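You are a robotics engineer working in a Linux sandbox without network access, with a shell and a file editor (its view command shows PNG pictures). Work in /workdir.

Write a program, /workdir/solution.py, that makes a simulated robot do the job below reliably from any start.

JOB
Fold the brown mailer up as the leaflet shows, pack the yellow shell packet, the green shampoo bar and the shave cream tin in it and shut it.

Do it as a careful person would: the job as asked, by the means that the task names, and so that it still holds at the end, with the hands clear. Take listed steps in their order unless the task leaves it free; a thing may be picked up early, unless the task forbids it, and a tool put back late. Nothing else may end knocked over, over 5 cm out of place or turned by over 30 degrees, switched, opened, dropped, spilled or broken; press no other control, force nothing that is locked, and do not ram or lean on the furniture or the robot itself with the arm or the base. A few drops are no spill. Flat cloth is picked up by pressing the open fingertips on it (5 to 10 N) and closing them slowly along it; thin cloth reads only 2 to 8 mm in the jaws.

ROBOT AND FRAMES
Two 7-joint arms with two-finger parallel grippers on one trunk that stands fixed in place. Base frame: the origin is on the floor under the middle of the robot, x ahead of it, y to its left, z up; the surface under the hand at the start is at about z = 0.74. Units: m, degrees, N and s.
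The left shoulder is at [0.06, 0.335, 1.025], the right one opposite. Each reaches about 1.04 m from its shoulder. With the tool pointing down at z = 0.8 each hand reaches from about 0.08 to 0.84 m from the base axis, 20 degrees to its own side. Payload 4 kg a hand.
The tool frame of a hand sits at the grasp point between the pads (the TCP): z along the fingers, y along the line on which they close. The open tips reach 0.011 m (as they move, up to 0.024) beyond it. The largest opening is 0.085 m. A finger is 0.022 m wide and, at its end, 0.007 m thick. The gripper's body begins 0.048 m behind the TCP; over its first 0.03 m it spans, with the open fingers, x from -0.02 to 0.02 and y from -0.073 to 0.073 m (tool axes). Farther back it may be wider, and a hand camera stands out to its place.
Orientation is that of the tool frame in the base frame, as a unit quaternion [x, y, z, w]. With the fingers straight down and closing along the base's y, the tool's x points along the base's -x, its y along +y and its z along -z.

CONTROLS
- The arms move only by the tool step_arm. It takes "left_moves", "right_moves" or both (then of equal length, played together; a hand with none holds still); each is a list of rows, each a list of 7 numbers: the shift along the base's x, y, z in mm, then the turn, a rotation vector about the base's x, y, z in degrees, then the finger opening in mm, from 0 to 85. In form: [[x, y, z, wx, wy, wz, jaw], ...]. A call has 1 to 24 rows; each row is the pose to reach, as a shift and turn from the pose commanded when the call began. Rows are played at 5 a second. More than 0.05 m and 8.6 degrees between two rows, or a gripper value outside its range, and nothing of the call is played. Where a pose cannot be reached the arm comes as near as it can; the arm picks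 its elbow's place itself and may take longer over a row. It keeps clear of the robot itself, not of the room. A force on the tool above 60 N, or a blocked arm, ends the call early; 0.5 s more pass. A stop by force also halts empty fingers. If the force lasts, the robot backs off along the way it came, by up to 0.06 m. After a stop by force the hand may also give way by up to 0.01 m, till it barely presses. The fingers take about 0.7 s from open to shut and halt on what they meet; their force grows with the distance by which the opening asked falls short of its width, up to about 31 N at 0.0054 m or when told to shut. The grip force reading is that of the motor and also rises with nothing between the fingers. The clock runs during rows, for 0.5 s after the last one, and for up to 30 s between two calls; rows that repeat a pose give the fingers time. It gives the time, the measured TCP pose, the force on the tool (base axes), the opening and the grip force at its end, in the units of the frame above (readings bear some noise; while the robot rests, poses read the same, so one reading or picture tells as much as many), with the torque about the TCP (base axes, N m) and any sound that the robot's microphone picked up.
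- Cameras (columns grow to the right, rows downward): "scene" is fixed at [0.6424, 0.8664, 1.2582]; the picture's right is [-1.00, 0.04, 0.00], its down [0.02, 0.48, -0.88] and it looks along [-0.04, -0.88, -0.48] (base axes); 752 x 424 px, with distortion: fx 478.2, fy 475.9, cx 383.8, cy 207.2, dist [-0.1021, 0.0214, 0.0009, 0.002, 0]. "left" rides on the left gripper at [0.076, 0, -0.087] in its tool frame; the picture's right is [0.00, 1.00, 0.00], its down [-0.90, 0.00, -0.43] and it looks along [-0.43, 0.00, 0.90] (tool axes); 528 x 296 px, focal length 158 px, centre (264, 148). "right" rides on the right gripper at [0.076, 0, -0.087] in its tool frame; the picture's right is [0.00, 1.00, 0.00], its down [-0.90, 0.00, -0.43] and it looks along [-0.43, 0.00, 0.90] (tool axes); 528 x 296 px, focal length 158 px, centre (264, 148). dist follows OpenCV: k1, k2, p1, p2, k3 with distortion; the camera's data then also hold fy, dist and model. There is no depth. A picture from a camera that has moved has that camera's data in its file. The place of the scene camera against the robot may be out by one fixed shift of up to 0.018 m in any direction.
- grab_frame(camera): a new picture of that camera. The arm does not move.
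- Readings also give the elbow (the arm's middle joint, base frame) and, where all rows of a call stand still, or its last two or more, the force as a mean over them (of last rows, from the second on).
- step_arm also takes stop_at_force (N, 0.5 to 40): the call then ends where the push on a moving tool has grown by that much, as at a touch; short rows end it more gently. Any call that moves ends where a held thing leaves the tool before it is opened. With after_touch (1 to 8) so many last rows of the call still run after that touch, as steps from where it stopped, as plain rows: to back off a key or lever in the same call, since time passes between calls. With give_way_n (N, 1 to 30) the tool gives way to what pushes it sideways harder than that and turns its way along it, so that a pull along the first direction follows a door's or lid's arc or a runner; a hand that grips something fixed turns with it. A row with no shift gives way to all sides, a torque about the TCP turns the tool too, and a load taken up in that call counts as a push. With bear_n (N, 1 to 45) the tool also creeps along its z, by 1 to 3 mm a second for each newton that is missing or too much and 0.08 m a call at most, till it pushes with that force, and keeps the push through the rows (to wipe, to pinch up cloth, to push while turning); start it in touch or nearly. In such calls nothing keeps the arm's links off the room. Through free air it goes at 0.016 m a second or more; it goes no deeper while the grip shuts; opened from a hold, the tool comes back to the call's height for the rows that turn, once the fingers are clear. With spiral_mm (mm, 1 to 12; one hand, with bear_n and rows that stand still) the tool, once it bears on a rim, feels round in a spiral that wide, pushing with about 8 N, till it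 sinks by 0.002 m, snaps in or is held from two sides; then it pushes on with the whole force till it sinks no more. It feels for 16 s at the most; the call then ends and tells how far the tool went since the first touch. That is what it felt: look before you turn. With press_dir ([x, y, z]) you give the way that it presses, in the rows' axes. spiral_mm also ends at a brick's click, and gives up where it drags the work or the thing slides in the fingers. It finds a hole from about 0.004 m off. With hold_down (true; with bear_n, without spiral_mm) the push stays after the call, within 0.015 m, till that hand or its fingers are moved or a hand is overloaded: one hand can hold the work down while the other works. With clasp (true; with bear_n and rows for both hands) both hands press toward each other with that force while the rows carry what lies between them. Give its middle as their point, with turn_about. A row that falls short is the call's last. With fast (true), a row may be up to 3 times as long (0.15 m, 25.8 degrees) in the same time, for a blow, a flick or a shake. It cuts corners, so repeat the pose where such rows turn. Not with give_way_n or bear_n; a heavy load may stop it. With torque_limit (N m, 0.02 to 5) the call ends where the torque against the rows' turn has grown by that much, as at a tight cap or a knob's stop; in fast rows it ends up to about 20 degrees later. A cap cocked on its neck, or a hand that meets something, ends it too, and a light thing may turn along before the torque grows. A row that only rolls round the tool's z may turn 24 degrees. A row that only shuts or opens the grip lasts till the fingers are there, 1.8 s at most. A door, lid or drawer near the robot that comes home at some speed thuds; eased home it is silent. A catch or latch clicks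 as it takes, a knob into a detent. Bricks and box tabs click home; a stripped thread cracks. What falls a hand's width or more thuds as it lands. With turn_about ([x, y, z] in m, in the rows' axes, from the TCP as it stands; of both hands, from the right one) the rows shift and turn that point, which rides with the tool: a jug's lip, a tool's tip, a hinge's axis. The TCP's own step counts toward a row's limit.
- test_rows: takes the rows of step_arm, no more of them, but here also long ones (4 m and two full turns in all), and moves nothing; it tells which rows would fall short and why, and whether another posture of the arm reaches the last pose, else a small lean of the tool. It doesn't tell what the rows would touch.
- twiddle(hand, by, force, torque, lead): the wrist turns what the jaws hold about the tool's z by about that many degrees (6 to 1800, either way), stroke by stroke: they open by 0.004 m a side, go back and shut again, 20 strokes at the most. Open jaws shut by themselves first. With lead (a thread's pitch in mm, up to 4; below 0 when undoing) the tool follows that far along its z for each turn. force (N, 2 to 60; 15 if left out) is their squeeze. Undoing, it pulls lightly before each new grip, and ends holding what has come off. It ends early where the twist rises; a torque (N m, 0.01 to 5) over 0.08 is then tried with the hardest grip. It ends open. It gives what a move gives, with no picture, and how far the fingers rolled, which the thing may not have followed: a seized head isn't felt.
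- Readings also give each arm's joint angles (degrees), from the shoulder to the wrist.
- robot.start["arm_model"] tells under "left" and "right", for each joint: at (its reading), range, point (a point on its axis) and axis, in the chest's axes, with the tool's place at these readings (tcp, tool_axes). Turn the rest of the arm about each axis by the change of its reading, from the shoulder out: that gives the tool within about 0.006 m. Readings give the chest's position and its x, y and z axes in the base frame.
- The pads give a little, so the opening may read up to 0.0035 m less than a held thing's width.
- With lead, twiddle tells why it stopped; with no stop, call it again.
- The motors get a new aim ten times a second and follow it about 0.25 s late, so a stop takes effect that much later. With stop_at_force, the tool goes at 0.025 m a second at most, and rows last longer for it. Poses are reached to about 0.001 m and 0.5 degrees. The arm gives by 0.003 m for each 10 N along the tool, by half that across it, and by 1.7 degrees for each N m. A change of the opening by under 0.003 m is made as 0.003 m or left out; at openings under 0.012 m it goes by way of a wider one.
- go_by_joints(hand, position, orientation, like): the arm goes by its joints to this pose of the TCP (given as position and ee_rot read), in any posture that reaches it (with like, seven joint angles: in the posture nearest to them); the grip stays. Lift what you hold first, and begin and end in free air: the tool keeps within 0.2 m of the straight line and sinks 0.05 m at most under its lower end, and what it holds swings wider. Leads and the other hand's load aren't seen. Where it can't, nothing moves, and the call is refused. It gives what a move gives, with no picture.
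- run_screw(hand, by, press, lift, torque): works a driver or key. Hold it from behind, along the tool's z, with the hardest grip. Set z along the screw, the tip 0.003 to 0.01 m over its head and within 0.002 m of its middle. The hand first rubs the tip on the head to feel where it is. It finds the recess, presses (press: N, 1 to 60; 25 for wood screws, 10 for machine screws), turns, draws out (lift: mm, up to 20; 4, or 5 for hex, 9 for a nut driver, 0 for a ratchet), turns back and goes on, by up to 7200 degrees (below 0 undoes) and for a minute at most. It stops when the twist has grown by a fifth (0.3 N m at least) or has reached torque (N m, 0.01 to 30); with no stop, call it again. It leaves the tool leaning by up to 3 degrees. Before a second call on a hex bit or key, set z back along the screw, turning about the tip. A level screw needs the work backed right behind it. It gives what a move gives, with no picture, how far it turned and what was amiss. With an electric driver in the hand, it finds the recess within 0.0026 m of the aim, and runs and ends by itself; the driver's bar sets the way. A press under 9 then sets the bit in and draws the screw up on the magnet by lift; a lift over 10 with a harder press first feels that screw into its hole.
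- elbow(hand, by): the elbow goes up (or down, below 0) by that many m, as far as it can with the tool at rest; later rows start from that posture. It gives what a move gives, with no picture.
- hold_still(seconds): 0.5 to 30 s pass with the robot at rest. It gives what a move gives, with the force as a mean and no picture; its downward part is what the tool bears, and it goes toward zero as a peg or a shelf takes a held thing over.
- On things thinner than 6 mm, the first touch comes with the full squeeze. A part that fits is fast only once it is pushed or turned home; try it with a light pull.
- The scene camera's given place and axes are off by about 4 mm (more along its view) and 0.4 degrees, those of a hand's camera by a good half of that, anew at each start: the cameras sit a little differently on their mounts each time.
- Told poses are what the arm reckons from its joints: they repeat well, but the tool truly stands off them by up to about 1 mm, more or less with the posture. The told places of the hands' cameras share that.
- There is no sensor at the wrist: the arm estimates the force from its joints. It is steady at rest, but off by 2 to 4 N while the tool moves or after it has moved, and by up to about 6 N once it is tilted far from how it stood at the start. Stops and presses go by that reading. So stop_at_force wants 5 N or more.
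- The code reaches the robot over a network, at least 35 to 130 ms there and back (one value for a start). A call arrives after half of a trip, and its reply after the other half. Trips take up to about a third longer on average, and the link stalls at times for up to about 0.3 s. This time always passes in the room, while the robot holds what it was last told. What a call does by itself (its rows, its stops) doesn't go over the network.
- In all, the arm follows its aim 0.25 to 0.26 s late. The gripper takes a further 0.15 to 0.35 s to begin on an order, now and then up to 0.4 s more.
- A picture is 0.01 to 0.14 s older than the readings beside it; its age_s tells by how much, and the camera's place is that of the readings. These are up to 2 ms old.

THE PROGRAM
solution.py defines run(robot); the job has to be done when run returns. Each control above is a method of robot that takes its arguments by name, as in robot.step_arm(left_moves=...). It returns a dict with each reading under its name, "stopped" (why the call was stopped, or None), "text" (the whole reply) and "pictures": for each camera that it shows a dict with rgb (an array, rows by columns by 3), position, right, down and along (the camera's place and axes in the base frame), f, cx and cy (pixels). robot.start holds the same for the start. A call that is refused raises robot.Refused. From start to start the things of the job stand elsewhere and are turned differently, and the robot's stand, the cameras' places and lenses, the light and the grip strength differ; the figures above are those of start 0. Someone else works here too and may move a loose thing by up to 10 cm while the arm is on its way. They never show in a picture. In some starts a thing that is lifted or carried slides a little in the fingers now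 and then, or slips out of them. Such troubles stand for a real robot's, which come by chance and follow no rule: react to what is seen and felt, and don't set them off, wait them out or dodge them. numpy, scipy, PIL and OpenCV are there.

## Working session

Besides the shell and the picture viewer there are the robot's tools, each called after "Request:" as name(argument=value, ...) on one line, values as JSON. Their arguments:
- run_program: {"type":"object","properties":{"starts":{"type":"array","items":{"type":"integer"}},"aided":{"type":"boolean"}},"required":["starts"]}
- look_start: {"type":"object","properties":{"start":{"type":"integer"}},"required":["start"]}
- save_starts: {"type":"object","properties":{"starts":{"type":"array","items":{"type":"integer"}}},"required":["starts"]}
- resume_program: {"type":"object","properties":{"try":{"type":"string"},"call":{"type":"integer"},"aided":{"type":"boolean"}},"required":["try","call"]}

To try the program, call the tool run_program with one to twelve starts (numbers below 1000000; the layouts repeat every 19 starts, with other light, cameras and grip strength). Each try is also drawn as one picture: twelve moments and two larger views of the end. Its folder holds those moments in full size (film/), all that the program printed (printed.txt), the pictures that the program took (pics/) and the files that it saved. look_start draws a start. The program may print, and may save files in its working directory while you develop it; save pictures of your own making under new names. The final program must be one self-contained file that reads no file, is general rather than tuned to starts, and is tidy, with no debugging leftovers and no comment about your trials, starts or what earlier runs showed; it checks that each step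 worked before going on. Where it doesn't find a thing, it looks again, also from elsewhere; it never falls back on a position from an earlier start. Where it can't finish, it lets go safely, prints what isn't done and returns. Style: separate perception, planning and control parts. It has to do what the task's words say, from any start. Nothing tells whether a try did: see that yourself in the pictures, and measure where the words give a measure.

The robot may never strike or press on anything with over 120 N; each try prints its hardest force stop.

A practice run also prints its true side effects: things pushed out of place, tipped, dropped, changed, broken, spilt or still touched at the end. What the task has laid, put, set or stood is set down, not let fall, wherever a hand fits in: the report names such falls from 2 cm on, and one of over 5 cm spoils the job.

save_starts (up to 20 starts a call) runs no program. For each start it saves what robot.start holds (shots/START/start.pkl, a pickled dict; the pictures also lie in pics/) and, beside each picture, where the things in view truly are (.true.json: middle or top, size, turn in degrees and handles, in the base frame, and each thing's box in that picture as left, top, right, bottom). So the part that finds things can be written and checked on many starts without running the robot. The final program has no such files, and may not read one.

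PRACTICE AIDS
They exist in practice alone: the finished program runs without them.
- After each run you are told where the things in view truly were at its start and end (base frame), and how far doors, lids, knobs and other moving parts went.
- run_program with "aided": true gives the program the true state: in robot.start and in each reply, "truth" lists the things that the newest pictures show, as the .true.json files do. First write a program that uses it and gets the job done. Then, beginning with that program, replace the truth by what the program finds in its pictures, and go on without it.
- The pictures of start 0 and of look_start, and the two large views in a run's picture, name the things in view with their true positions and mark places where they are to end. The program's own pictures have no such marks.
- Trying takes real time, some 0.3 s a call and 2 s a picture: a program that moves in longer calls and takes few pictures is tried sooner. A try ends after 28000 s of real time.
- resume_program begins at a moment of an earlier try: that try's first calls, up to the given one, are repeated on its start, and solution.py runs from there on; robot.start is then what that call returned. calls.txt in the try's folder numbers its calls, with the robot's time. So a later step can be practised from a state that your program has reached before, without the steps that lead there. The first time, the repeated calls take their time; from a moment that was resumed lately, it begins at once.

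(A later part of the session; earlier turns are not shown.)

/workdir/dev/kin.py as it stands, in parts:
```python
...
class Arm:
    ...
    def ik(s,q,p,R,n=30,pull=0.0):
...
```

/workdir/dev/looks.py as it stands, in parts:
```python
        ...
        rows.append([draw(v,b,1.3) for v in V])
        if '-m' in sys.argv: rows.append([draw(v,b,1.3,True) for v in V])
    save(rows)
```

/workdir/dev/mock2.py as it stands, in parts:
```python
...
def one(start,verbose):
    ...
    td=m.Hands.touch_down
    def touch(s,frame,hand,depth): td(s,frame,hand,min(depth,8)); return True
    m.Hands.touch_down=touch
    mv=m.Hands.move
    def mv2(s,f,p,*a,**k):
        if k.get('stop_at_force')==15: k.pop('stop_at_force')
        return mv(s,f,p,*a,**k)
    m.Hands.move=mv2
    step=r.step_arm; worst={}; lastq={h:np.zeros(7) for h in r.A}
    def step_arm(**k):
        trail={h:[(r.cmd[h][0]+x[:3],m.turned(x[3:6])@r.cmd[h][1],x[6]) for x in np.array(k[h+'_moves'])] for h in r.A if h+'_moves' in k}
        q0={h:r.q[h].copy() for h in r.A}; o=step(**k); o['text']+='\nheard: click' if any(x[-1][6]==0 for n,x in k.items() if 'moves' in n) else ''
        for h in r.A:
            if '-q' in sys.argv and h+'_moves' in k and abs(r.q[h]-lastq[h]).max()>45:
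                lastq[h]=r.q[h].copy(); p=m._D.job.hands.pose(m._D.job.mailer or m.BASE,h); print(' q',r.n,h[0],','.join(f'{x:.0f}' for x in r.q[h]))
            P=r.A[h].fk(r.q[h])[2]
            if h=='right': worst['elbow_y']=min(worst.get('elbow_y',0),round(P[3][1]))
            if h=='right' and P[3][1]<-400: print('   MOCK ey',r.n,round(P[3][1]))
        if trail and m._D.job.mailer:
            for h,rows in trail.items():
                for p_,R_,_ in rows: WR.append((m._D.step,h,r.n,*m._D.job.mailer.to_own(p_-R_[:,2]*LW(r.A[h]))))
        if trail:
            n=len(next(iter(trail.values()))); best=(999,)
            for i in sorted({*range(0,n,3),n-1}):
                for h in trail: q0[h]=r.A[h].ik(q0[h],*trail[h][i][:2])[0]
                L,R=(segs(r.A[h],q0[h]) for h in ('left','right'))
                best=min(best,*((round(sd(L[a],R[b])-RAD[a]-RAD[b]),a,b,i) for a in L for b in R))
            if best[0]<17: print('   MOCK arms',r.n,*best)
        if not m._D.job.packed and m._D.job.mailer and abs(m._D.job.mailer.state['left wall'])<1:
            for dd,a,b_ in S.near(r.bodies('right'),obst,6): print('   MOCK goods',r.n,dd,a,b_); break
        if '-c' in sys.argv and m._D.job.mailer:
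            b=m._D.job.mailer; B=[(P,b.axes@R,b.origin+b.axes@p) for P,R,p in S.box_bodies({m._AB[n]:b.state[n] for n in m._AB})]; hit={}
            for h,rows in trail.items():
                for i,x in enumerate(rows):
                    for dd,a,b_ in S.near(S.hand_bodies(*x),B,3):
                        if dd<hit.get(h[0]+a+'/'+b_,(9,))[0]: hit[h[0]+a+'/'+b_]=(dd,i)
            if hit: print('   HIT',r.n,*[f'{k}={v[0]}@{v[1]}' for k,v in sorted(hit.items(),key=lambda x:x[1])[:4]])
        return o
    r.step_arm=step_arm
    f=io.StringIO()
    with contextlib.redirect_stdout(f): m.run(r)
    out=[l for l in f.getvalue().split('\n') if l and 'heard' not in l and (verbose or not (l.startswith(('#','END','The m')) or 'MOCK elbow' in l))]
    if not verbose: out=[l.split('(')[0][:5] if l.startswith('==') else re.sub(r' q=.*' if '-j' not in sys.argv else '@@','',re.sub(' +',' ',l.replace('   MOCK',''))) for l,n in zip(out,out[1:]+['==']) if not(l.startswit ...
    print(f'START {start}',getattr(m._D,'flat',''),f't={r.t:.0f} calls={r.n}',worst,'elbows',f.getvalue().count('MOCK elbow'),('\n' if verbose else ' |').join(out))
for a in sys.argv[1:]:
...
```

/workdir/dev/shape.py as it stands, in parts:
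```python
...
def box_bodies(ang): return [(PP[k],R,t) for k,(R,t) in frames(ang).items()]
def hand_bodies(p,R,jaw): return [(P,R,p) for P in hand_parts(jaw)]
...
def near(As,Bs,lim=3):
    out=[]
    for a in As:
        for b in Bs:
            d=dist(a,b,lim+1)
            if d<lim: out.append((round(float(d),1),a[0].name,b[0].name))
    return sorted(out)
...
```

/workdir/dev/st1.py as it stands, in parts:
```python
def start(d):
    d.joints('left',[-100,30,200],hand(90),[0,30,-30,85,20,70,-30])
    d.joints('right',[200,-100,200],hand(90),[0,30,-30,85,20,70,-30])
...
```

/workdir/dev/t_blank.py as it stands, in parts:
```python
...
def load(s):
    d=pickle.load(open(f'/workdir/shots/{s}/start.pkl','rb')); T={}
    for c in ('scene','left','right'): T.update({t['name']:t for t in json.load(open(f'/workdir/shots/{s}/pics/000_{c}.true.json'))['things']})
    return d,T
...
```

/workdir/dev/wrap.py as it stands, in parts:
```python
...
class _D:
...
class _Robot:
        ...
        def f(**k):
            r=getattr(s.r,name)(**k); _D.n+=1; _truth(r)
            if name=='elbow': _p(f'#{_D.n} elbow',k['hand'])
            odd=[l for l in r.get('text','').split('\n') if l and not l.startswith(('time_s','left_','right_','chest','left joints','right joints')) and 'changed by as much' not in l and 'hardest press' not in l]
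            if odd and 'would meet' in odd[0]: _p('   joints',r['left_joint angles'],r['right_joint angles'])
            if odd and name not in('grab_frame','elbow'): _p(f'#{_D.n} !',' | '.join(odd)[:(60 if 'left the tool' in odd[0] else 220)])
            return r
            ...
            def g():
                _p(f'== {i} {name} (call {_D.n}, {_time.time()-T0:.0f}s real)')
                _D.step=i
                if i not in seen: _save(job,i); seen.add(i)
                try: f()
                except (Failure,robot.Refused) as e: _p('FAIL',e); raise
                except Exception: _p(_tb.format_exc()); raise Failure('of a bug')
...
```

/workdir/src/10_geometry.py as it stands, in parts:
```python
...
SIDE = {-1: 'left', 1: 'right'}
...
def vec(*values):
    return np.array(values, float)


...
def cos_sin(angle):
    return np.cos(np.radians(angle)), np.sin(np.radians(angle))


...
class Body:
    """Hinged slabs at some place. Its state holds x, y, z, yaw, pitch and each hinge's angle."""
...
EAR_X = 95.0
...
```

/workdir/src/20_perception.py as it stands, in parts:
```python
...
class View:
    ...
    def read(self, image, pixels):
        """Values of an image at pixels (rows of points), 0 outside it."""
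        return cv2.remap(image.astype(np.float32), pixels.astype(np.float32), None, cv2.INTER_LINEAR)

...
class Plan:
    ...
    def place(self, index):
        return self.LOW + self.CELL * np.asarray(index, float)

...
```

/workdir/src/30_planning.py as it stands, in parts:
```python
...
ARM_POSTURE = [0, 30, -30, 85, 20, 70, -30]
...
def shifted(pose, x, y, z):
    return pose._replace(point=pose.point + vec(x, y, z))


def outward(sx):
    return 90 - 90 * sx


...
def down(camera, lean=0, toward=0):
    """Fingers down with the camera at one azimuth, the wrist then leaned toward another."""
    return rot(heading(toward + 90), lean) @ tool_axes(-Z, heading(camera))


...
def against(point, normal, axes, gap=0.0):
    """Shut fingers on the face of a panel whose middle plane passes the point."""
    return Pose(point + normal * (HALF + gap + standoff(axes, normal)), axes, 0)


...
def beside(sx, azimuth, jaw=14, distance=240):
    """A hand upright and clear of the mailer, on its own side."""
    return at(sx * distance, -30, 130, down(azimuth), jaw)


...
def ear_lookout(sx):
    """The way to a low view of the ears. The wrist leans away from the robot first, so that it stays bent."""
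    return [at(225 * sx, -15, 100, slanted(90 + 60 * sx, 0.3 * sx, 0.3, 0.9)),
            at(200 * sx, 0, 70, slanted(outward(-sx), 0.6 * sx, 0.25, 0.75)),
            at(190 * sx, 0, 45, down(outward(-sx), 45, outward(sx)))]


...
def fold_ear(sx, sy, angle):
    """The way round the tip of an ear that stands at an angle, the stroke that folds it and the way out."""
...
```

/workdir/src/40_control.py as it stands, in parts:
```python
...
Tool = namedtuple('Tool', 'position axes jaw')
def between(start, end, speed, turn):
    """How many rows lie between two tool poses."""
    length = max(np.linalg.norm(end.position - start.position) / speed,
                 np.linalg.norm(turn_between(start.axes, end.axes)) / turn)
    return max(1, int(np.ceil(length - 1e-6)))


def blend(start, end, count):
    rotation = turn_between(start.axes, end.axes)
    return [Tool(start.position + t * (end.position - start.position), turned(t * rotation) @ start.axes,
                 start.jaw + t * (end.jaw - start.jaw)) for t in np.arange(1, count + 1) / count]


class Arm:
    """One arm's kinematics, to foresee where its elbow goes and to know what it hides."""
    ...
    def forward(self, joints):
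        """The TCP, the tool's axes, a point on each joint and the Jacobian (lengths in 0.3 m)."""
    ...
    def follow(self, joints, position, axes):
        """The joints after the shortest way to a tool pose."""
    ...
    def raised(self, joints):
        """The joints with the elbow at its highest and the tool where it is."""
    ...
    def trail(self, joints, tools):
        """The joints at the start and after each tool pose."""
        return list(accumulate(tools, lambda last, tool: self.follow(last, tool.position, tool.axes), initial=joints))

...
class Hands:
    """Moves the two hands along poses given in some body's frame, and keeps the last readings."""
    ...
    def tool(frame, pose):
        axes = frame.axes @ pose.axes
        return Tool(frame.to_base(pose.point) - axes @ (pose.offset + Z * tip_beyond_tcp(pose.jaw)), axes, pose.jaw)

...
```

```bash
cd /workdir; grep -h "^END\|^FAIL" runs/044_start*/log.txt | cut -c1-150 | sort | uniq -c; sed -n '/^== 5/,/^== 5.*xx/p' runs/044_start3/log.txt | cut -c1-200 | sed -n '1,200p' | grep -v "^#[0-9]* [0-9]*s [lr]:\[-\?2[34][0-9] -[23][0-9] 1[23][0-9]\]" | head -48
```

```text
      1 END 1248s real [481.9 166.2 -91.9] LBE79 B87 LW-0 LO0 LID-5 LT-0 LI0 LFE79 RBE84 F87 RO48 RW0 RT81 RFE84 RI16 T0
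      1 END 1268s real [452. 163. -96.] B90 LO90 F89 LBE90 LFE90 LT81 RO90 LI99 RBE90 RI99 LID-5 RW-1 RT80 LW0 RFE90 T1
      1 END 1279s real [448. 158. -91.] F89 B89 RO90 RFE90 RBE90 RT80 LO90 RI99 LFE90 LBE90 LID-6 LW0 RW0 LT80 T0 LI99
      1 END 1346s real [427. 226. -92.] LO90 F89 LFE90 LT81 RFE90 LI99 LBE90 B91 LW0 RO90 LID-4 T-1 RT81 RI99 RBE90 RW-1
      1 END 1400s real [449. 159. -95.] F89 RFE90 RO90 B89 RI100 LFE90 LO90 RT80 RBE90 LBE90 LT81 LI98 LW-0 LID-6 RW-0 T0
      1 END 622s real [472.9 160.6 -93.7] RO0 RFE-45 RT-0 RBE80 F90 B84 RI0 RW0 LID-5 LO0 LFE-45 LT0 LI0 LBE-40 LW0 T1
      1 FAIL a pose is out of reach
      1 FAIL the arm was stopped (stopped in row 4 (right hand): the arm was blocked; the commanded pose is now the measured one)
      1 FAIL the arm was stopped (stopped in row 5 (right hand): the arm was blocked; the commanded pose is now the measured one)
     10 FAIL the shave cream tin cannot be picked up
      2 FAIL the shave cream tin is not in sight
      3 FAIL the tabs of the right wall do not click in
== 5 fold the right ears in (call 124, 497s real)
#127 220s l:[-47 -5 4] F[1 3 10] w14 [-0.9 -0.9 -0.] 
#128 222s l:[-53 41 4] F[1 -5 8] w14 [-5.9 33.3 -2.5] B84
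#129 224s l:[-146 -30 111] F[2 1 -1] w14 [-1.1 -11.3 -2.6] 
 L21 ag0.97 n427 sp[0.1 0.2 0.] err [-0.3 -0.9 -0.1]
#136 232s l:[-56 -24 96] F[-1 0 1] w14 [-0.3 -0.6 0.1] 
 L22 ag0.92 n366 sp[0.2 0.2 0.1] err [-0.8 -0.3 0.1]
#139 237s l:[-46 -4 12] F[0 1 1] w14 [-0.8 -0.3 0.1] 
#140 238s l:[-46 -4 4] F[-1 1 2] w14 [-0.8 -0.3 0.1] 
#141 239s l:[-46 -3 3] F[-2 -6 30] w15 [-0.8 -0.3 0.1] 
#142 241s l:[-46 -4 3] F[-1 1 29] w14 [-0.8 -0.3 0.1] 
#144 elbow right
#146 elbow right
#148 elbow right
#149 253s r:[190 -1 45] F[0 1 2] w0 [-0.8 -0.6 -0.] 
 L23 ag0.91 n199 sp[0.2 0.3 0.1] err [-0.5 -0.7 -0.2] RFE-45/-44.6 RBE-41/-39.7
#152 elbow right
#153 258s r:[99 110 16] F[0 2 2] w0 [-0.5 -0.7 -0.2] RBE-41 B86
#155 elbow right
#156 263s r:[76 33 15] F[0 0 2] w0 [-0.5 -0.6 -0.2] RBE140
#158 269s r:[177 34 30] F[1 2 2] w0 [-0.5 -0.7 -0.2] RBE80 B84
#159 ! the right upper arm leant on something, up to 20 N | stops so far: 1 | stopped in row 4 (right hand): the arm was blocked; the commanded pose is now the measured one
#159 273s r:[179 -27 30] F[0 2 2] w0 q-6 [-0.5 -1.3 -0.2] 
FAIL the arm was stopped (stopped in row 4 (right hand): the arm was blocked; the commanded pose is now the measured one)
#160 ! the right upper arm leant on something, up to 8 N | stops so far: 1
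#160 274s l:[-45 -3 4] F[1 2 5] w24 [0.4 -2.7 0.] 
#161 ! stops so far: 1
#161 276s l:[-56 -4 72] F[0 1 0] w24 [0.4 -2.6 -0.] 
#162 ! stops so far: 1
#162 277s l:[-56 1 139] F[0 0 -1] w24 [0.4 -2.6 -0.] 
#163 ! the right upper arm leant on something, up to 5 N | stops so far: 1
#163 279s r:[179 -27 31] F[0 2 1] w10 q-6 [0.4 -2.6 -0.] 
#164 ! the right upper arm leant on something, up to 34 N | stops so far: 2 | stopped in row 3 (right hand): the arm was blocked (upper arm on something outside); the commanded pose is now the measure
#164 280s r:[186 -33 38] F[-1 2 0] w10 q-3 [0.4 -2.6 -0.] 
#165 ! the right upper arm leant on something, up to 13 N | stops so far: 2
#165 282s l:[-57 1 138] F[-1 1 0] w34 [0.4 -2.6 -0.] 
#166 ! the right upper arm leant on something, up to 7 N | stops so far: 2
#166 283s l:[-66 0 208] F[-1 0 0] w34 [0.4 -2.6 -0.] 
#167 ! the right upper arm leant on something, up to 6 N | stops so far: 2
#167 284s l:[-66 0 238] F[0 0 0] w34 [0.4 -2.6 -0.] 
#168 ! the right upper arm leant on something, up to 5 N | stops so far: 2
#168 286s r:[186 -33 38] F[-1 3 1] w20 q-3 [0.4 -2.6 -0.] 
#169 ! the right upper arm leant on something, up to 16 N | stops so far: 3 | stopped in row 2 (right hand): the arm was blocked; the commanded pose is now the measured one
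#169 287s r:[187 -34 39] F[-1 2 2] w20 q-2 [0.4 -2.6 -0.] 
#170 ! the right upper arm leant on something, up to 12 N | stops so far: 3
#170 288s l:[-66 0 237] F[0 1 0] w44 [0.4 -2.6 -0.] 
#171 ! the right upper arm leant on something, up to 13 N | stops so far: 3
#171 290s l:[-75 -1 306] F[-1 1 -1] w44 [0.4 -2.6 -0.] 
```

```bash
cd /workdir && sed -n '150,160p' runs/044_start3/calls.txt | cut -c1-260; sed -n '/^== 5/,/^== 6/p' runs/044_start12/log.txt | cut -c1-220 | grep -B4 -A1 "FAIL" | head -30; ls runs/044_start3 runs/044_start3/film | head -60 | tr '\n' ' '
```

```text
150 252.9 s grab_frame
151 253.0 s grab_frame
152 254.9 s elbow
153 257.5 s step_arm
154 259.7 s step_arm
155 261.3 s elbow
156 263.2 s step_arm
157 266.8 s hold_still
158 269.1 s step_arm
159 272.8 s step_arm
160 274.3 s step_arm
#142 248s r:[76 33 17] F[0 -2 -2] w0 [1. 0.2 0.1] B87 RBE139
#144 254s r:[177 34 31] F[-1 -1 -1] w0 [0.9 0.3 0.] RBE79
#145 ! right hand out of reach, approached as far as the arm can: row 7 (row 7: joint 4, 7 at its end (1 is at the shoulder); short by 0.025 m and 0.0 degrees)
#145 256s r:[166 -111 32] F[0 -2 -2] w0 [0.9 0.3 0.] 
FAIL a pose is out of reach
#146 258s l:[-45 -4 3] F[-1 0 26] w26 [0.9 0.3 0.] F88
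--
#172 306s r:[190 0 45] F[-1 -1 -1] w0 [0.1 2.4 -0.3] 
 L24 ag0.76 n167 sp[0.2 0.3 0.1] err [1.7 1. -0.2] RFE-45/-44.5 RBE80/78.6
#175 ! the right upper arm leant on something, up to 17 N | stops so far: 1 | stopped in row 5 (right hand): the arm was blocked; the commanded pose is now the measured one
#175 309s r:[187 -64 38] F[-2 -2 -1] w0 [1.5 0.4 -0.] 
FAIL the arm was stopped (stopped in row 5 (right hand): the arm was blocked; the commanded pose is now the measured one)
#176 ! the right upper arm leant on something, up to 7 N | stops so far: 1
runs/044_start3: calls.txt film film.png log.txt look001_blank.pkl look002_good.pkl look003_good.pkl look004_track.pkl look005_track.pkl look006_track.pkl look007_track.pkl look008_track.pkl look009_track.pkl look010_track.pkl look011_track.pkl look012_track.pkl look013_track.pkl look014_track.pkl look015_track.pkl look016_track.pkl look017_track.pkl look018_track.pkl look019_track.pkl look020_track.pkl look021_track.pkl look022_track.pkl look023_track.pkl pics printed.txt solution.py state00.pkl state01.pkl state02.pkl state03.pkl state04.pkl state05.pkl  runs/044_start3/film: 00_0s.png 01_22s.png 02_41s.png 03_62s.png 04_84s.png 05_103s.png 06_125s.png 07_149s.png 08_181s.png 09_213s.png 10_250s.png 11_294s.png 
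```

View /workdir/runs/044_start3/film.png

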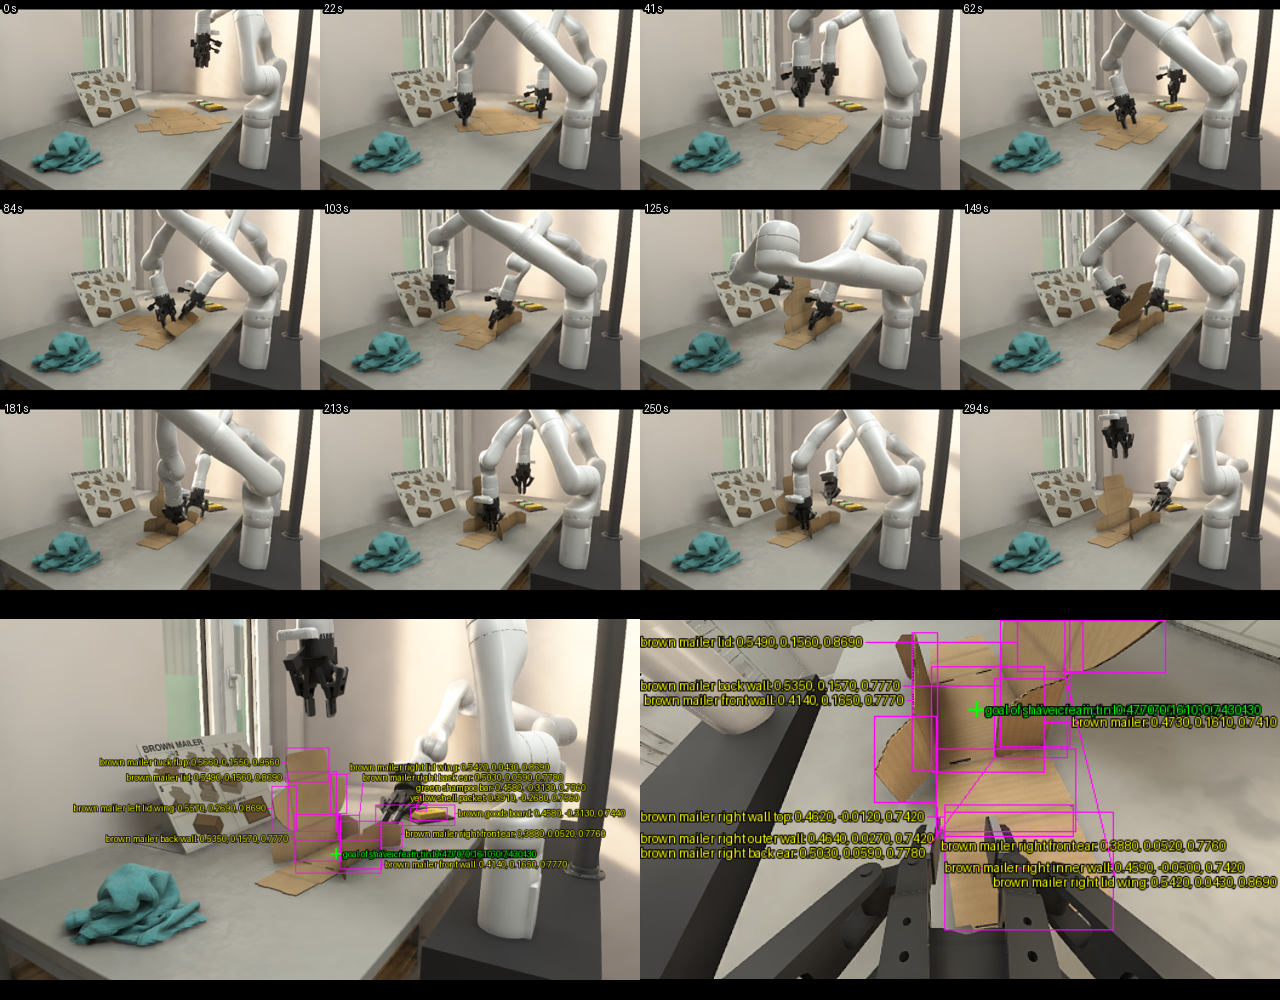

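```bash
cd /workdir && python3 - <<'E'
import sys; sys.path.insert(0,'dev'); import pickle,numpy as np
d=pickle.load(open('shots/12/start.pkl','rb')); print(d['arm_model']['right']['range'])
E
cat dev/mock.py | sed -n 1,55p | cut -c1-220; python3 - <<'E'
p='/workdir/dev/mock2.py'; s=open(p).read()
s=s.replace("            for i in sorted({*range(0,n,3),n-1}):\n                for h in trail: q0[h]=r.A[h].ik(q0[h],*trail[h][i][:2])[0]\n","            for i in sorted({*range(0,n,3),n-1}):\n                for h in trail: q0[h]=r.A[h].ik(q0[h],*trail[h][i][:2])[0]; JM.setdefault((m._D.step,h[0]),[]).append([r.n,*q0[h]])\n")
s=s.replace("    step=r.step_arm; worst={}","    JM={}; step=r.step_arm; worst={}")
s=s.replace("    print(f'START {start}'","""    if '-m' in sys.argv:
        for k,Q in JM.items():
            Q=np.array(Q); o=[]
            for j,lo,hi in ((2,-110,110),(3,-140,140),(4,20,128),(5,-150,150),(6,25,102),(7,-148,148)):
                if Q[:,j].max()>hi: o.append(f'j{j}={Q[:,j].max():.0f}@{Q[Q[:,j].argmax(),0]:.0f}')
                if Q[:,j].min()<lo: o.append(f'j{j}={Q[:,j].min():.0f}@{Q[Q[:,j].argmin(),0]:.0f}')
            if o: out.append(f'{k[0]}{k[1]} '+' '.join(o))
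    print(f'START {start}'""")
open(p,'w').write(s)
E
python3 dev/mock2.py 12 3 10 -m | cut -c1-900
```

```text
[[-175.0, 175.0], [-126.0, 126.0], [-175.0, 175.0], [2.0, 145.0], [-175.0, 175.0], [-117.0, 117.0], [-175.0, 175.0]]
import sys,pickle,json,numpy as np,importlib.util
sys.path.insert(0,'/workdir/dev')
from kin import *; import shape as S
class Mock:
    class Refused(Exception): pass
    def __init__(s,start=0,q=None,things=None):
        d=pickle.load(open(f'/workdir/shots/{start}/start.pkl','rb')); s.A=arms(start); s.d=d
        s.q=q or {h:np.array(d[h+'_joint angles']) for h in s.A}; s.cmd={h:s.A[h].fk(s.q[h])[:2] for h in s.A}; s.jaw={h:85 for h in s.A}
        s.things=things or [x for x in json.load(open(f'/workdir/shots/{start}/pics/000_scene.true.json'))['things'] if 'now' not in x]
        s.t=0; s.n=0; s.start=dict(d,**s.reply()); s.start['pictures']=d['pictures']
    def reply(s,text='',stopped=None):
        r={'stopped':stopped,'text':'time_s: 0'+text,'time_s':s.t,'truth':s.things,'pictures':{}}
        for h in s.A:
            p,R=s.cmd[h]; r.update({h+'_position':list(p/1000),h+'_ee_rot':list(Rot.from_matrix(R).as_quat()),h+'_wrist_force':[0,0,0],h+'_mean force':[0,0,0],h+'_gripper_width':s.jaw[h]/1000,h+'_finger_force':0,h+'_join
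        return r
    def bodies(s,h): return S.hand_bodies(*s.cmd[h],s.jaw[h])
    def step_arm(s,left_moves=None,right_moves=None,**o):
        s.n+=1; M={h:np.array(m,float) for h,m in(('left',left_moves),('right',right_moves)) if m is not None}; c0=dict(s.cmd); warn={}; hit={}
        for i in range(len(next(iter(M.values())))):
            s.t+=.2
            for h,m in M.items():
                p=c0[h][0]+m[i,:3]; R=Rot.from_rotvec(m[i,3:6],degrees=True).as_matrix()@c0[h][1]
                lo=S.low(S.hand_bodies(p,R,m[i,6]))
                if 'stop_at_force' in o and lo[0]<743 and p[2]<s.cmd[h][0][2]-.5:
                    p[2]+=743-lo[0]; s.cmd[h]=(p,R); return s.reply(stopped='changed by as much')
                s.q[h],e,a=s.A[h].ik(s.q[h],p,R); s.cmd[h]=(p,R); s.jaw[h]=m[i,6]
                if e>2 or a>1: warn[h+' reach']=f'{h} reach row {i} {e:.0f}mm {a:.0f}deg q={np.round(s.q[h])}'
                if lo[0]<738 or (lo[0]<748 and lo[1][:3] not in('pad','bac')): warn[h+' low']=f'{h} low {lo} row {i}'
                el=s.A[h].fk(s.q[h])[2][3]
                if el[2]<900: warn[h+' elbow']=f'{h} elbow {np.round(el)}'
            if getattr(s,'exp',None):
                e0,e1,t=s.exp[i]; ang={k:e0.get(k,0)*(1-t)+v*t for k,v in e1.items()}; o_,R_=s.box
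                B=[(P,R_@R,o_+R_@p) for P,R,p in S.box_bodies(ang)]; s.B=B
                for h in s.A:
                    for dd,a,b in S.near(s.bodies(h),B,2):
                        if a[:4] in('pad+','pad-','back') and a!='backbox' and (dd>-1.5 or not ang): continue
                        key=h[0]+':'+a+'/'+b
                        if key not in hit or dd<hit[key][0]: hit[key]=(dd,i)
            n=S.near(s.bodies('left'),s.bodies('right'),10)
            if n and n[0][0]<warn.get('d',(99,))[0]: warn['d']=n[0]+(i,)
        s.t+=.5
        old=getattr(s,'old',{}); s.old=dict(hit); hit={k:v for k,v in hit.items() if k not in old or v[0]<old[k][0]-1}
        if warn or hit: print('   MOCK',s.n,*warn.values(),*[f'{k}={v[0]}@{v[1]}' for k,v in sorted(hit.items(),key=lambda x:x[1])[:7]])
        return s.reply()
    def go_by_joints(s,hand,position,orientation,like=None):
        s.n+=1; p=np.array(position)*1000; R=Rot.from_quat(orientation).as_matrix()
        s.q[hand],e,a=s.A[hand].ik(like if like is not None else s.q[hand],p,R,200); s.cmd[hand]=(p,R); s.t+=4
        if e>2: print('   MOCK gbj short',e)
        return s.reply()
    def elbow(s,hand,by): s.n+=1; s.t+=2; s.q[hand]=s.A[hand].raised(s.q[hand]); print('   MOCK elbow',s.n,hand); return s.reply()
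    def hold_still(s,seconds): s.n+=1; s.t+=seconds; return s.reply()
    def grab_frame(s,camera): s.n+=1; return {'pictures':{camera:s.d['pictures'][camera]},'stopped':None,'text':''}
if __name__=='__main__':
    sp=importlib.util.spec_from_file_location('sol','/workdir/solution.py'); m=importlib.util.module_from_spec(sp); sp.loader.exec_module(m)
    m.MOCK=int(sys.argv[2]) if len(sys.argv)>2 else 1; r=Mock(int(sys.argv[1]) if len(sys.argv)>1 else 0); m.run(r); print('time',r.t,{h:np.round(r.q[h]) for h in r.q})
START 12 [486. 160.] t=561 calls=285 {'elbow_y': -377} elbows 13 2r j6=-14@24 |3r j6=22@29 |4r j6=24@47 |4l j6=106@57 j6=12@61 j7=168@63 |5r j4=143@87 j7=173@87 |7r j6=9@135 j7=152@131 |8l j4=131@174 j6=-4@173 |12l j6=109@246 |15r j6=11@279 j7=-152@279
START 3 [444. 160.] t=583 calls=299 {'elbow_y': -387} elbows 12 1r j6=24@6 |2r j6=-12@25 |3r j6=22@30 |4r j6=18@48 |4l j4=133@60 j6=1@64 j7=173@60 |5r j4=143@101 j7=173@101 |6l j4=128@121 |7r j6=9@149 j7=152@145 |8l j4=131@188 j6=-4@187 |9r j6=19@205 |12l j6=109@260 |15r j6=11@293 j7=-153@293
START 10 [447. 275.] t=611 calls=316 {'elbow_y': -391} elbows 14 2r j6=23@23 j7=-149@25 |4r j6=22@48 |4l j4=128@59 j6=105@58 j6=20@63 j7=156@59 |5r j4=136@103 j5=-157@103 j6=25@95 j7=166@103 |6l j6=107@120 |7r j5=-151@161 j6=-83@161 j7=155@148 |8l j4=131@204 j6=-5@203 |12l j6=109@277 |15r j6=12@310
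```

```bash
cd /workdir && cat dev/shape.py | sed -n 1,75p | cut -c1-200; sed -n 1,52p dev/kin.py | grep -n "def " 
```

```text
import numpy as np, cv2
from scipy.spatial.transform import Rotation as Rot
from scipy.spatial import ConvexHull
X,Y,Z=np.eye(3)
def rot(ax,deg): return Rot.from_rotvec(np.asarray(ax,float)/np.linalg.norm(ax)*deg,degrees=True).as_matrix()
def tipz(jaw):
    y=37.0-(85.4-jaw)/2
    return np.sqrt(57.5**2-y*y)-44.0+11.0
def boxv(x0,x1,y0,y1,z0,z1): return np.array([[x,y,z] for x in(x0,x1) for y in(y0,y1) for z in(z0,z1)],float)
def link(a,b,r,hx):
    t=np.arange(8)*np.pi/4
    return np.array([[x,c[0]+r*np.cos(u),c[1]+r*np.sin(u)] for c in (a,b) for u in t for x in(-hx,hx)])
def cyl(r,z0,z1): return np.array([[r*np.cos(u),r*np.sin(u),z] for u in np.arange(12)*np.pi/6 for z in(z0,z1)])
class Poly:
    def __init__(s,name,V):
        s.name=name; h=ConvexHull(V); s.V=V[h.vertices]; s.eq=np.unique(np.round(h.equations,5),axis=0)
        s.faces=[]; pts=[]
        for e in s.eq:
            f=s.V[abs(s.V@e[:3]+e[3])<.02]
            if len(f)<3: continue
            c=f.mean(0); u=f[0]-c; u/=np.linalg.norm(u); v=np.cross(e[:3],u)
            f=f[np.argsort(np.arctan2((f-c)@v,(f-c)@u))]; s.faces.append(f)
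            for a,b in zip(f,np.roll(f,1,0)):
                n=int(np.linalg.norm(a-b)/3)+1; pts.append(a+(b-a)*np.arange(n)[:,None]/n)
        s.pts=np.unique(np.round(np.vstack(pts),1),axis=0); s.c=s.V.mean(0); s.r=np.linalg.norm(s.V-s.c,axis=1).max()
    def sd(s,P): return (P@s.eq[:,:3].T+s.eq[:,3]).max(1)
_H={}
def hand_parts(jaw):
    jaw=round(jaw)
    if jaw in _H: return _H[jaw]
    t=tipz(jaw); h=jaw/2; P=[]
    ang=np.arctan2(t-11+44,37-(85.4-jaw)/2)-np.arctan2(44,37)
    de=(30.6+31.5*np.cos(ang)+4.1*np.sin(ang),-83.5+31.5*np.sin(ang)-4.1*np.cos(ang))
    for sg,n in ((1,'+'),(-1,'-')):
        m=np.array([1,sg,1])
        P+= [Poly('pad'+n,boxv(-11,11,h,h+7,t-37.5,t)*m),Poly('back'+n,boxv(-11,11,h+7,h+14.5,t-42,t-6.5)*m),
             Poly('foll'+n,link((h+7.5,t-44.5),(h+25.5,t-51),6.5,13.5)*m),Poly('spring'+n,link((13.2,-77.5),(h+7.5,t-44.5),6.5,19.5)*m),
             Poly('coup'+n,link((h+25.5,t-51),de,6.5,11)*m),Poly('drv'+n,link((30.6,-83.5),de,6.5,6)*m)]
    P+=[Poly('palm',np.vstack([boxv(-15,15,-16,16,-64,-63),boxv(-17,17,-43,43,-92,-88),cyl(37.5,-105,-104)])),Poly('wrist',cyl(39,-250,-104)),
        Poly('wrist2',cyl(46,-355,-250)),Poly('camera',np.array([[x,y,z] for x,z in((100,-111),(90,-87),(66,-97),(77,-122)) for y in(-13,13)],float)),
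        Poly('stalk',np.array([[x,y,z] for x,z in((36,-125),(36,-135),(72,-108),(72,-116)) for y in(-8,8)],float)),
        Poly('vision',boxv(35,80,-46,46,-168,-142)),Poly('backbox',boxv(-57,-33,-19,19,-127,-86))]
    _H[jaw]=P; return P
T=3.0
def rect(x0,x1,y0,y1): return [(x0,y0),(x1,y0),(x1,y1),(x0,y1)]
def mir(p,sx,sy): return [(x*sx,y*sy) for x,y in p]
EAR=[(95,61.5),(146,61.5),(150,65),(150,112),(125,126),(95,127.5)]
WING=[(87,131),(100,134),(120,145),(135,160),(150,180),(150,216),(87,238)]
PANELS={'base':(None,None,None,rect(-98.3,98.3,-59,59)),
 'F':('base',(0,-59),(-1,0,0),rect(-95,95,-130,-59)),'B':('base',(0,59),(1,0,0),rect(-95,95,59,130)),
 'LID':('B',(0,130),(1,0,0),rect(-87,87,130,244.6)),
 'T':('LID',(0,244.6),(1,0,0),[(-83,244.6),(83,244.6),(83,290),(77,304),(64,309),(-64,309),(-77,304),(-83,290)])}
for n,sx in(('L',-1),('R',1)):
    ax=(0,-sx,0)
    PANELS[n+'FE']=('F',(95*sx,0),ax,mir(EAR,sx,-1)); PANELS[n+'BE']=('B',(95*sx,0),ax,mir(EAR,sx,1))
    PANELS[n+'O']=('base',(98.3*sx,0),ax,mir(rect(98.3,169.2,-60,60),sx,1))
    PANELS[n+'T']=(n+'O',(169.2*sx,0),ax,mir(rect(169.2,176.2,-56,56),sx,1))
    PANELS[n+'I']=(n+'T',(176.2*sx,0),ax,mir([(176.2,-55.5),(245.5,-53),(245.5,53),(176.2,55.5)],sx,1))
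    PANELS[n+'W']=('LID',(87*sx,0),ax,mir(WING,sx,1))
PP={k:Poly(k,np.array([[x,y,z] for x,y in v[3] for z in(0,T)],float)) for k,v in PANELS.items()}
def frames(ang):
    F={}
    for k,(par,pv,ax,_) in PANELS.items():
        if par is None: F[k]=(np.eye(3),np.zeros(3)); continue
        R,t=F[par]; r=rot(ax,ang.get(k,0)); p=np.array([*pv,T/2]); F[k]=(R@r,t+R@(p-r@p))
    return F
def box_bodies(ang): return [(PP[k],R,t) for k,(R,t) in frames(ang).items()]
def hand_bodies(p,R,jaw): return [(P,R,p) for P in hand_parts(jaw)]
def dist(a,b,far=15):
    (A,Ra,ta),(B,Rb,tb)=a,b
    if np.linalg.norm(Ra@A.c+ta-Rb@B.c-tb)>A.r+B.r+far: return 1e3
    R=Rb.T@Ra; t=Rb.T@(ta-tb)
    V=A.V@R.T+t
    if (V@B.eq[:,:3].T+B.eq[:,3]).min(0).max()>far: return 1e3
    return min(B.sd(A.pts@R.T+t).min(),A.sd((B.pts-t)@R).min())
4:    def __init__(s,m,chest=(0,0,1.0249)):
8:    def fk(s,q):
16:    def ik(s,q,p,R,n=30,pull=0.0):
34:    def raised(s,q):
42:def arms(start=0):
```

```bash
cd /workdir && cat > dev/path.py <<'E'
"""offline evaluation of a hand path: joints at several box places, clearance to the box"""
import sys,glob,pickle,numpy as np
sys.path.insert(0,'/workdir/dev'); import shape as S
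exec(''.join(open(f).read() for f in sorted(glob.glob('/workdir/src/*.py'))))
np.set_printoptions(precision=0,suppress=True,linewidth=220)
_d=pickle.load(open('/workdir/shots/12/start.pkl','rb')); ARMS={h:Arm(_d['arm_model'][h],np.array(_d['chest position']),sx) for sx,h in SIDE.items()}
PLACES=[(473,160,-94),(498,160,-86),(462,230,-90),(428,300,-94),(450,300,-86)]
def tools(poses,frame,n=1):
    T=[Hands.tool(frame,p) for p in poses]; o=T[:1]
    for a,b in zip(T,T[1:]): o+=blend(a,b,between(a,b,40/n,8/n))
    return o
def joints(hand,poses,place,raise_at=()):
    fr=Body({},None,x=place[0],y=place[1],yaw=place[2]); A=ARMS[hand]; sx=A.side
    q=np.array(ARM_POSTURE,float); t0=Hands.tool(fr,beside(sx,90))
    for t in blend(Tool(*A.forward(q)[:2],0),t0,30): q=A.follow(q,t.position,t.axes)
    q=A.raised(q); Q=[]; last=t0
    for i,p in enumerate(poses):
        t=Hands.tool(fr,p)
        if i in raise_at: q=A.raised(q)
        for u in blend(last,t,between(last,t,40,8)):
            q=A.follow(q,u.position,u.axes); f=A.forward(q); Q.append([*q,f[2][3][1],np.linalg.norm(f[0]-u.position),i])
        last=t
    return np.array(Q)
def summary(hand,poses,raise_at=(),places=PLACES,skip=0):
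    Q=np.vstack([joints(hand,poses,p,raise_at) for p in places]); Q=Q[Q[:,9]>=skip]; g=lambda j,f:f'{Q[f(Q[:,j]),j]:.0f}@{Q[f(Q[:,j]),9]:.0f}'
    return f'j4 {g(3,np.argmin)}..{g(3,np.argmax)} j5 {Q[:,4].min():.0f}..{Q[:,4].max():.0f} j6 {g(5,np.argmin)}..{g(5,np.argmax)} j7 {g(6,np.argmin)}..{g(6,np.argmax)} ey {g(7,np.argmin)} short {Q[:,8].max():.0f}'
FR=Body({},None,z=0)
def clear(items,thr=12,touch=()):
    """items: (pose, angles) pairs"""
    hit={}
    for i,(p,ang) in enumerate(items):
        H=S.hand_bodies(*Hands.tool(FR,p)); lo=S.low([b for b in H if b[0].name[:3] not in('pad','bac') or b[0].name=='backbox'])
        if lo[0]<thr+3 and lo[0]-3<hit.get('table',(99,))[0]: hit['table']=(lo[0]-3,lo[1],i)
        for d,a,b in S.near(H,S.box_bodies(ang),thr):
            if b in touch and a[:4] in('pad+','pad-','back') and a!='backbox': continue
            if d<hit.get(b,(99,))[0]: hit[b]=(d,a,i)
    return ' '.join(f'{b}/{v[1]}={v[0]:.0f}@{v[2]}' for b,v in sorted(hit.items(),key=lambda x:x[1]))
E
cat > tmp/e1.py <<'E'
exec(open('/workdir/dev/path.py').read())
def make(L,W,T):
    def pe(sx,sy,angle,gap=0):
        c,s=cos_sin(angle); k=(-40,50,130)
        wrist=outward(sx)+sx*sy*np.interp(angle,k,W)
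        axes=down(wrist+180+sx*sy*np.interp(angle,k,T),np.interp(angle,k,L),wrist)
        return against(vec(sx*(EAR_X+29*c),sy*(60-29*s),16),vec(sx*s,sy*c,0),axes,gap)
    return pe
for L,W,T in [((55,55,55),(12,8,0),(25,25,25)),((35,45,50),(12,8,0),(50,50,50)),((30,42,50),(0,0,0),(60,55,50)),((25,40,50),(10,5,0),(70,60,55)),((25,40,45),(10,5,0),(70,60,60)),((40,50,55),(0,0,0),(55,55,55)),((40,50,55),(0,0,0),(45,45,45))]:
    push_ear=make(L,W,T); wi,st,wo=fold_ear(1,-1,-44); A=[*range(-35,130,20),135,150]
    base={'F':88,'B':86,'LID':-5,'RBE':80,'LFE':-44,'LBE':-40}
    it=[(p,{**base,'RFE':-44}) for p in wi]+[(p,{**base,'RFE':a-(8 if a>130 else 0)}) for p,a in zip(st,A)]+[(p,{**base,'RFE':a}) for p,a in zip(wo,(120,100,80,80))]
    print(L,W,T,summary('right',ear_lookout(1)+wi+st+wo,(2,3),skip=3)); print('    ',clear(it,touch=['RFE']))
E
python3 tmp/e1.py
```

```text
(55, 55, 55) (12, 8, 0) (25, 25, 25) j4 100@17..145@4 j5 -168..-72 j6 32@17..75@4 j7 133@16..175@3 ey -361@21 short 29
     RFE/foll+=-3@4 RO/pad+=2@7 base/pad+=2@12 F/back-=5@14 RBE/foll+=9@14
(35, 45, 50) (12, 8, 0) (50, 50, 50) j4 98@17..140@4 j5 -163..-70 j6 13@7..47@3 j7 100@17..153@3 ey -314@21 short 0
     RFE/spring+=-6@4 RO/back+=3@13 base/back+=3@13 F/coup-=6@14
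(30, 42, 50) (0, 0, 0) (60, 55, 50) j4 99@17..132@4 j5 -131..-68 j6 -2@7..49@21 j7 52@6..150@3 ey -297@21 short 0
     RFE/spring+=-6@4 RO/back+=3@13 base/back+=3@13 F/coup-=6@14
(25, 40, 50) (10, 5, 0) (70, 60, 55) j4 98@17..131@4 j5 -155..-67 j6 -14@7..46@3 j7 20@6..152@3 ey -291@3 short 0
     RFE/spring+=-6@5 RO/back+=3@13 base/back+=3@13 F/coup-=6@14
(25, 40, 45) (10, 5, 0) (70, 60, 60) j4 97@17..131@4 j5 -155..-67 j6 -14@7..46@3 j7 20@6..152@3 ey -291@3 short 0
     RFE/spring+=-6@5 F/foll-=2@14 RO/pad+=4@12 base/back+=4@14 RW/camera=8@14
(40, 50, 55) (0, 0, 0) (55, 55, 55) j4 100@17..137@4 j5 -144..-68 j6 21@7..53@21 j7 92@7..151@3 ey -318@21 short 0
     RFE/foll+=-6@3 RO/back+=2@13 base/back+=2@13 F/back-=7@14
(40, 50, 55) (0, 0, 0) (45, 45, 45) j4 100@17..137@4 j5 -143..-68 j6 22@7..53@21 j7 102@7..152@3 ey -315@21 short 0
     RFE/spring+=-6@5 base/back+=2@13 RO/back+=2@13 F/back-=6@14
```

```bash
cd /workdir && cat > tmp/e1.py <<'E'
exec(open('/workdir/dev/path.py').read())
def make(L,W,T):
    def pe(sx,sy,angle,gap=0):
        c,s=cos_sin(angle); k=(-40,50,130)
        wrist=outward(sx)+sx*sy*np.interp(angle,k,W)
        axes=down(wrist+180+sx*sy*np.interp(angle,k,T),np.interp(angle,k,L),wrist)
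        return against(vec(sx*(EAR_X+29*c),sy*(60-29*s),16),vec(sx*s,sy*c,0),axes,gap)
    return pe
for L,W,T in [((40,50,55),(15,8,0),(45,45,45)),((40,50,55),(25,8,0),(55,45,40)),((45,50,55),(20,8,0),(45,42,40)),((30,48,55),(30,8,0),(45,42,40)),((45,55,55),(20,5,0),(50,42,40)),((50,55,55),(20,8,0),(50,45,40))]:
  for sx in (1,-1):
    push_ear=make(L,W,T); wi,st,wo=fold_ear(sx,-1,-44); A=[*range(-35,130,20),135,150]; r=wi[-1]
    wi=[r._replace(point=vec(170*sx,-40,85)),shifted(r,18*sx,-4,70),shifted(r,6*sx,-4,25),r]
    n='RL'[sx<0]; base={'F':88,'B':86,'LID':-5,n+'BE':80}
    it=[(p,{**base,n+'FE':-44}) for p in wi]+[(p,{**base,n+'FE':a-(8 if a>130 else 0)}) for p,a in zip(st,A)]+[(p,{**base,n+'FE':a}) for p,a in zip(wo,(120,100,80,80))]
    print(L,W,T,summary(SIDE[sx],ear_lookout(sx)+wi+st+wo,(2,3),skip=3)); 
    if sx>0: print('    ',clear(it,touch=[n+'FE']),'|',clear(it[:4]))
E
python3 tmp/e1.py
```

```text
(40, 50, 55) (15, 8, 0) (45, 45, 45) j4 100@17..136@4 j5 -162..-69 j6 18@4..53@21 j7 92@3..152@3 ey -294@3 short 0
     RFE/spring+=-6@4 base/back+=2@13 RO/back+=2@13 F/back-=6@14 | RFE/foll+=-3@3
(40, 50, 55) (15, 8, 0) (45, 45, 45) j4 84@3..139@5 j5 -86..-29 j6 41@6..83@21 j7 108@3..148@3 ey 429@4 short 0
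(40, 50, 55) (25, 8, 0) (55, 45, 40) j4 100@17..139@4 j5 -175..-70 j6 17@3..56@21 j7 93@3..154@3 ey -297@3 short 0
     RFE/spring+=-6@4 RO/back+=2@13 base/back+=2@13 F/back-=6@14 RBE/foll+=12@14 | RFE/spring+=2@3
(40, 50, 55) (25, 8, 0) (55, 45, 40) j4 84@3..145@5 j5 -103..-30 j6 43@7..83@21 j7 100@3..148@3 ey 427@4 short 2
(45, 50, 55) (20, 8, 0) (45, 42, 40) j4 100@17..142@4 j5 -175..-70 j6 27@3..52@8 j7 110@3..154@3 ey -305@21 short 1
     RFE/spring+=-6@4 RO/back+=2@13 base/back+=2@13 F/back-=6@14 RBE/foll+=12@14 | RFE/spring+=0@3
(45, 50, 55) (20, 8, 0) (45, 42, 40) j4 84@3..142@5 j5 -93..-30 j6 45@7..83@21 j7 112@3..149@6 ey 460@4 short 0
(30, 48, 55) (30, 8, 0) (45, 42, 40) j4 99@17..134@9 j5 -167..-6 j6 -20@9..66@21 j7 29@4..153@3 ey -386@21 short 0
     RFE/foll+=-6@4 RO/back+=2@13 base/back+=2@13 F/back-=6@14 RBE/foll+=12@14 | RFE/foll+=2@3
(30, 48, 55) (30, 8, 0) (45, 42, 40) j4 86@3..145@5 j5 -113..-30 j6 31@5..81@21 j7 95@3..148@3 ey 378@4 short 14
(45, 55, 55) (20, 5, 0) (50, 42, 40) j4 100@17..142@4 j5 -175..-70 j6 27@3..57@21 j7 105@3..154@3 ey -305@21 short 1
     RFE/spring+=-5@4 RO/back+=2@13 base/back+=2@12 F/back-=6@14 RBE/foll+=12@14 | RFE/spring+=-0@3
(45, 55, 55) (20, 5, 0) (50, 42, 40) j4 83@21..141@5 j5 -92..-30 j6 46@7..87@21 j7 108@3..148@3 ey 458@4 short 0
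(50, 55, 55) (20, 8, 0) (50, 45, 40) j4 100@17..145@4 j5 -175..-70 j6 35@3..62@6 j7 115@3..154@3 ey -317@21 short 6
     RFE/spring+=-4@4 RO/back+=2@7 base/back+=2@13 F/back-=6@14 RBE/foll+=12@14 | RFE/spring+=0@3
(50, 55, 55) (20, 8, 0) (50, 45, 40) j4 83@3..141@5 j5 -90..-30 j6 50@6..86@21 j7 111@3..148@3 ey 481@17 short 0
```

```bash
cd /workdir && cat > tmp/e1.py <<'E'
exec(open('/workdir/dev/path.py').read())
PL=[(500,160,-95),(524,160,-85),(468,230,-95),(492,230,-85),(436,300,-95),(460,300,-85)]
pe0=push_ear
def make(L,W,T):
    def pe(sx,sy,angle,gap=0):
        if sy>0: return pe0(sx,sy,angle,gap)
        c,s=cos_sin(angle); k=(-40,130)
        wrist=outward(sx)+sx*sy*np.interp(angle,k,W)
        axes=down(wrist+180+sx*sy*np.interp(angle,k,T),np.interp(angle,k,L),wrist)
        return against(vec(sx*(EAR_X+29*c),sy*(60-29*s),16),vec(sx*s,sy*c,0),axes,gap)
    return pe
for L,W,T in [((55,55),(14,0),(42,42)),((50,55),(14,0),(40,40)),((55,55),(12,0),(35,35))]:
  for sx in (1,-1):
    push_ear=make(L,W,T); wi,st,wo=fold_ear(sx,-1,-44); A=[*range(-35,130,20),135,150]; r=push_ear(sx,-1,-35,28)
    wi=[r._replace(point=vec(170*sx,-40,85)),shifted(r,18*sx,0,70),shifted(r,6*sx,-2,25),r]
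    n='RL'[sx<0]; base={'F':88,'B':86,'LID':-5,n+'BE':80}
    it=[(p,{**base,n+'FE':-44}) for p in wi]+[(p,{**base,n+'FE':a-(8 if a>130 else 0)}) for p,a in zip(st,A)]+[(p,{**base,n+'FE':a}) for p,a in zip(wo,(120,100,80,80))]
    print(L,W,T,summary(SIDE[sx],ear_lookout(sx)+wi+st+wo,(2,3),PL,skip=3)); 
    if sx>0: print('    ',clear(it,touch=[n+'FE']),'|',clear([(p,it[0][1]) for p in wi+[wi[1]._replace(point=(wi[1].point+wi[0].point)/2)]]))
for sx in (1,-1):
    wi,st,wo=fold_ear(sx,1,-44); print('back',summary(SIDE[sx],ear_lookout(sx)+wi+st+wo,(2,3),PL,skip=3))
E
python3 tmp/e1.py
```

```text
(55, 55) (14, 0) (42, 42) j4 97@3..141@4 j5 -172..-65 j6 37@3..63@6 j7 110@17..155@6 ey -327@21 short 0
     RFE/foll+=-3@4 RO/back+=2@13 base/back+=2@13 F/back-=6@14 | RFE/foll+=1@3
(55, 55) (14, 0) (42, 42) j4 80@3..133@5 j5 -80..-29 j6 52@6..88@21 j7 115@3..148@6 ey 470@17 short 0
(50, 55) (14, 0) (40, 40) j4 97@3..139@4 j5 -171..-65 j6 34@4..55@6 j7 111@3..154@3 ey -319@21 short 0
     RFE/foll+=-5@4 RO/back+=2@13 base/back+=2@13 F/back-=6@14 RBE/foll+=12@14 | RFE/foll+=-0@3
(50, 55) (14, 0) (40, 40) j4 81@3..134@5 j5 -82..-29 j6 48@6..86@21 j7 115@3..147@6 ey 472@17 short 0
(55, 55) (12, 0) (35, 35) j4 97@17..140@4 j5 -168..-65 j6 37@3..61@6 j7 117@17..161@6 ey -328@21 short 0
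     RFE/foll+=-3@4 RO/pad+=2@7 base/pad+=2@12 F/back-=6@14 RBE/foll+=11@14 | RFE/foll+=-1@3
(55, 55) (12, 0) (35, 35) j4 80@3..131@5 j5 -77..-29 j6 51@6..87@21 j7 121@3..152@6 ey 475@17 short 0
back j4 35@4..110@3 j5 -120..-55 j6 43@3..84@4 j7 118@5..170@16 ey -351@21 short 0
back j4 21@4..92@16 j5 -54..-27 j6 63@17..117@4 j7 128@4..153@16 ey 471@6 short 0
```

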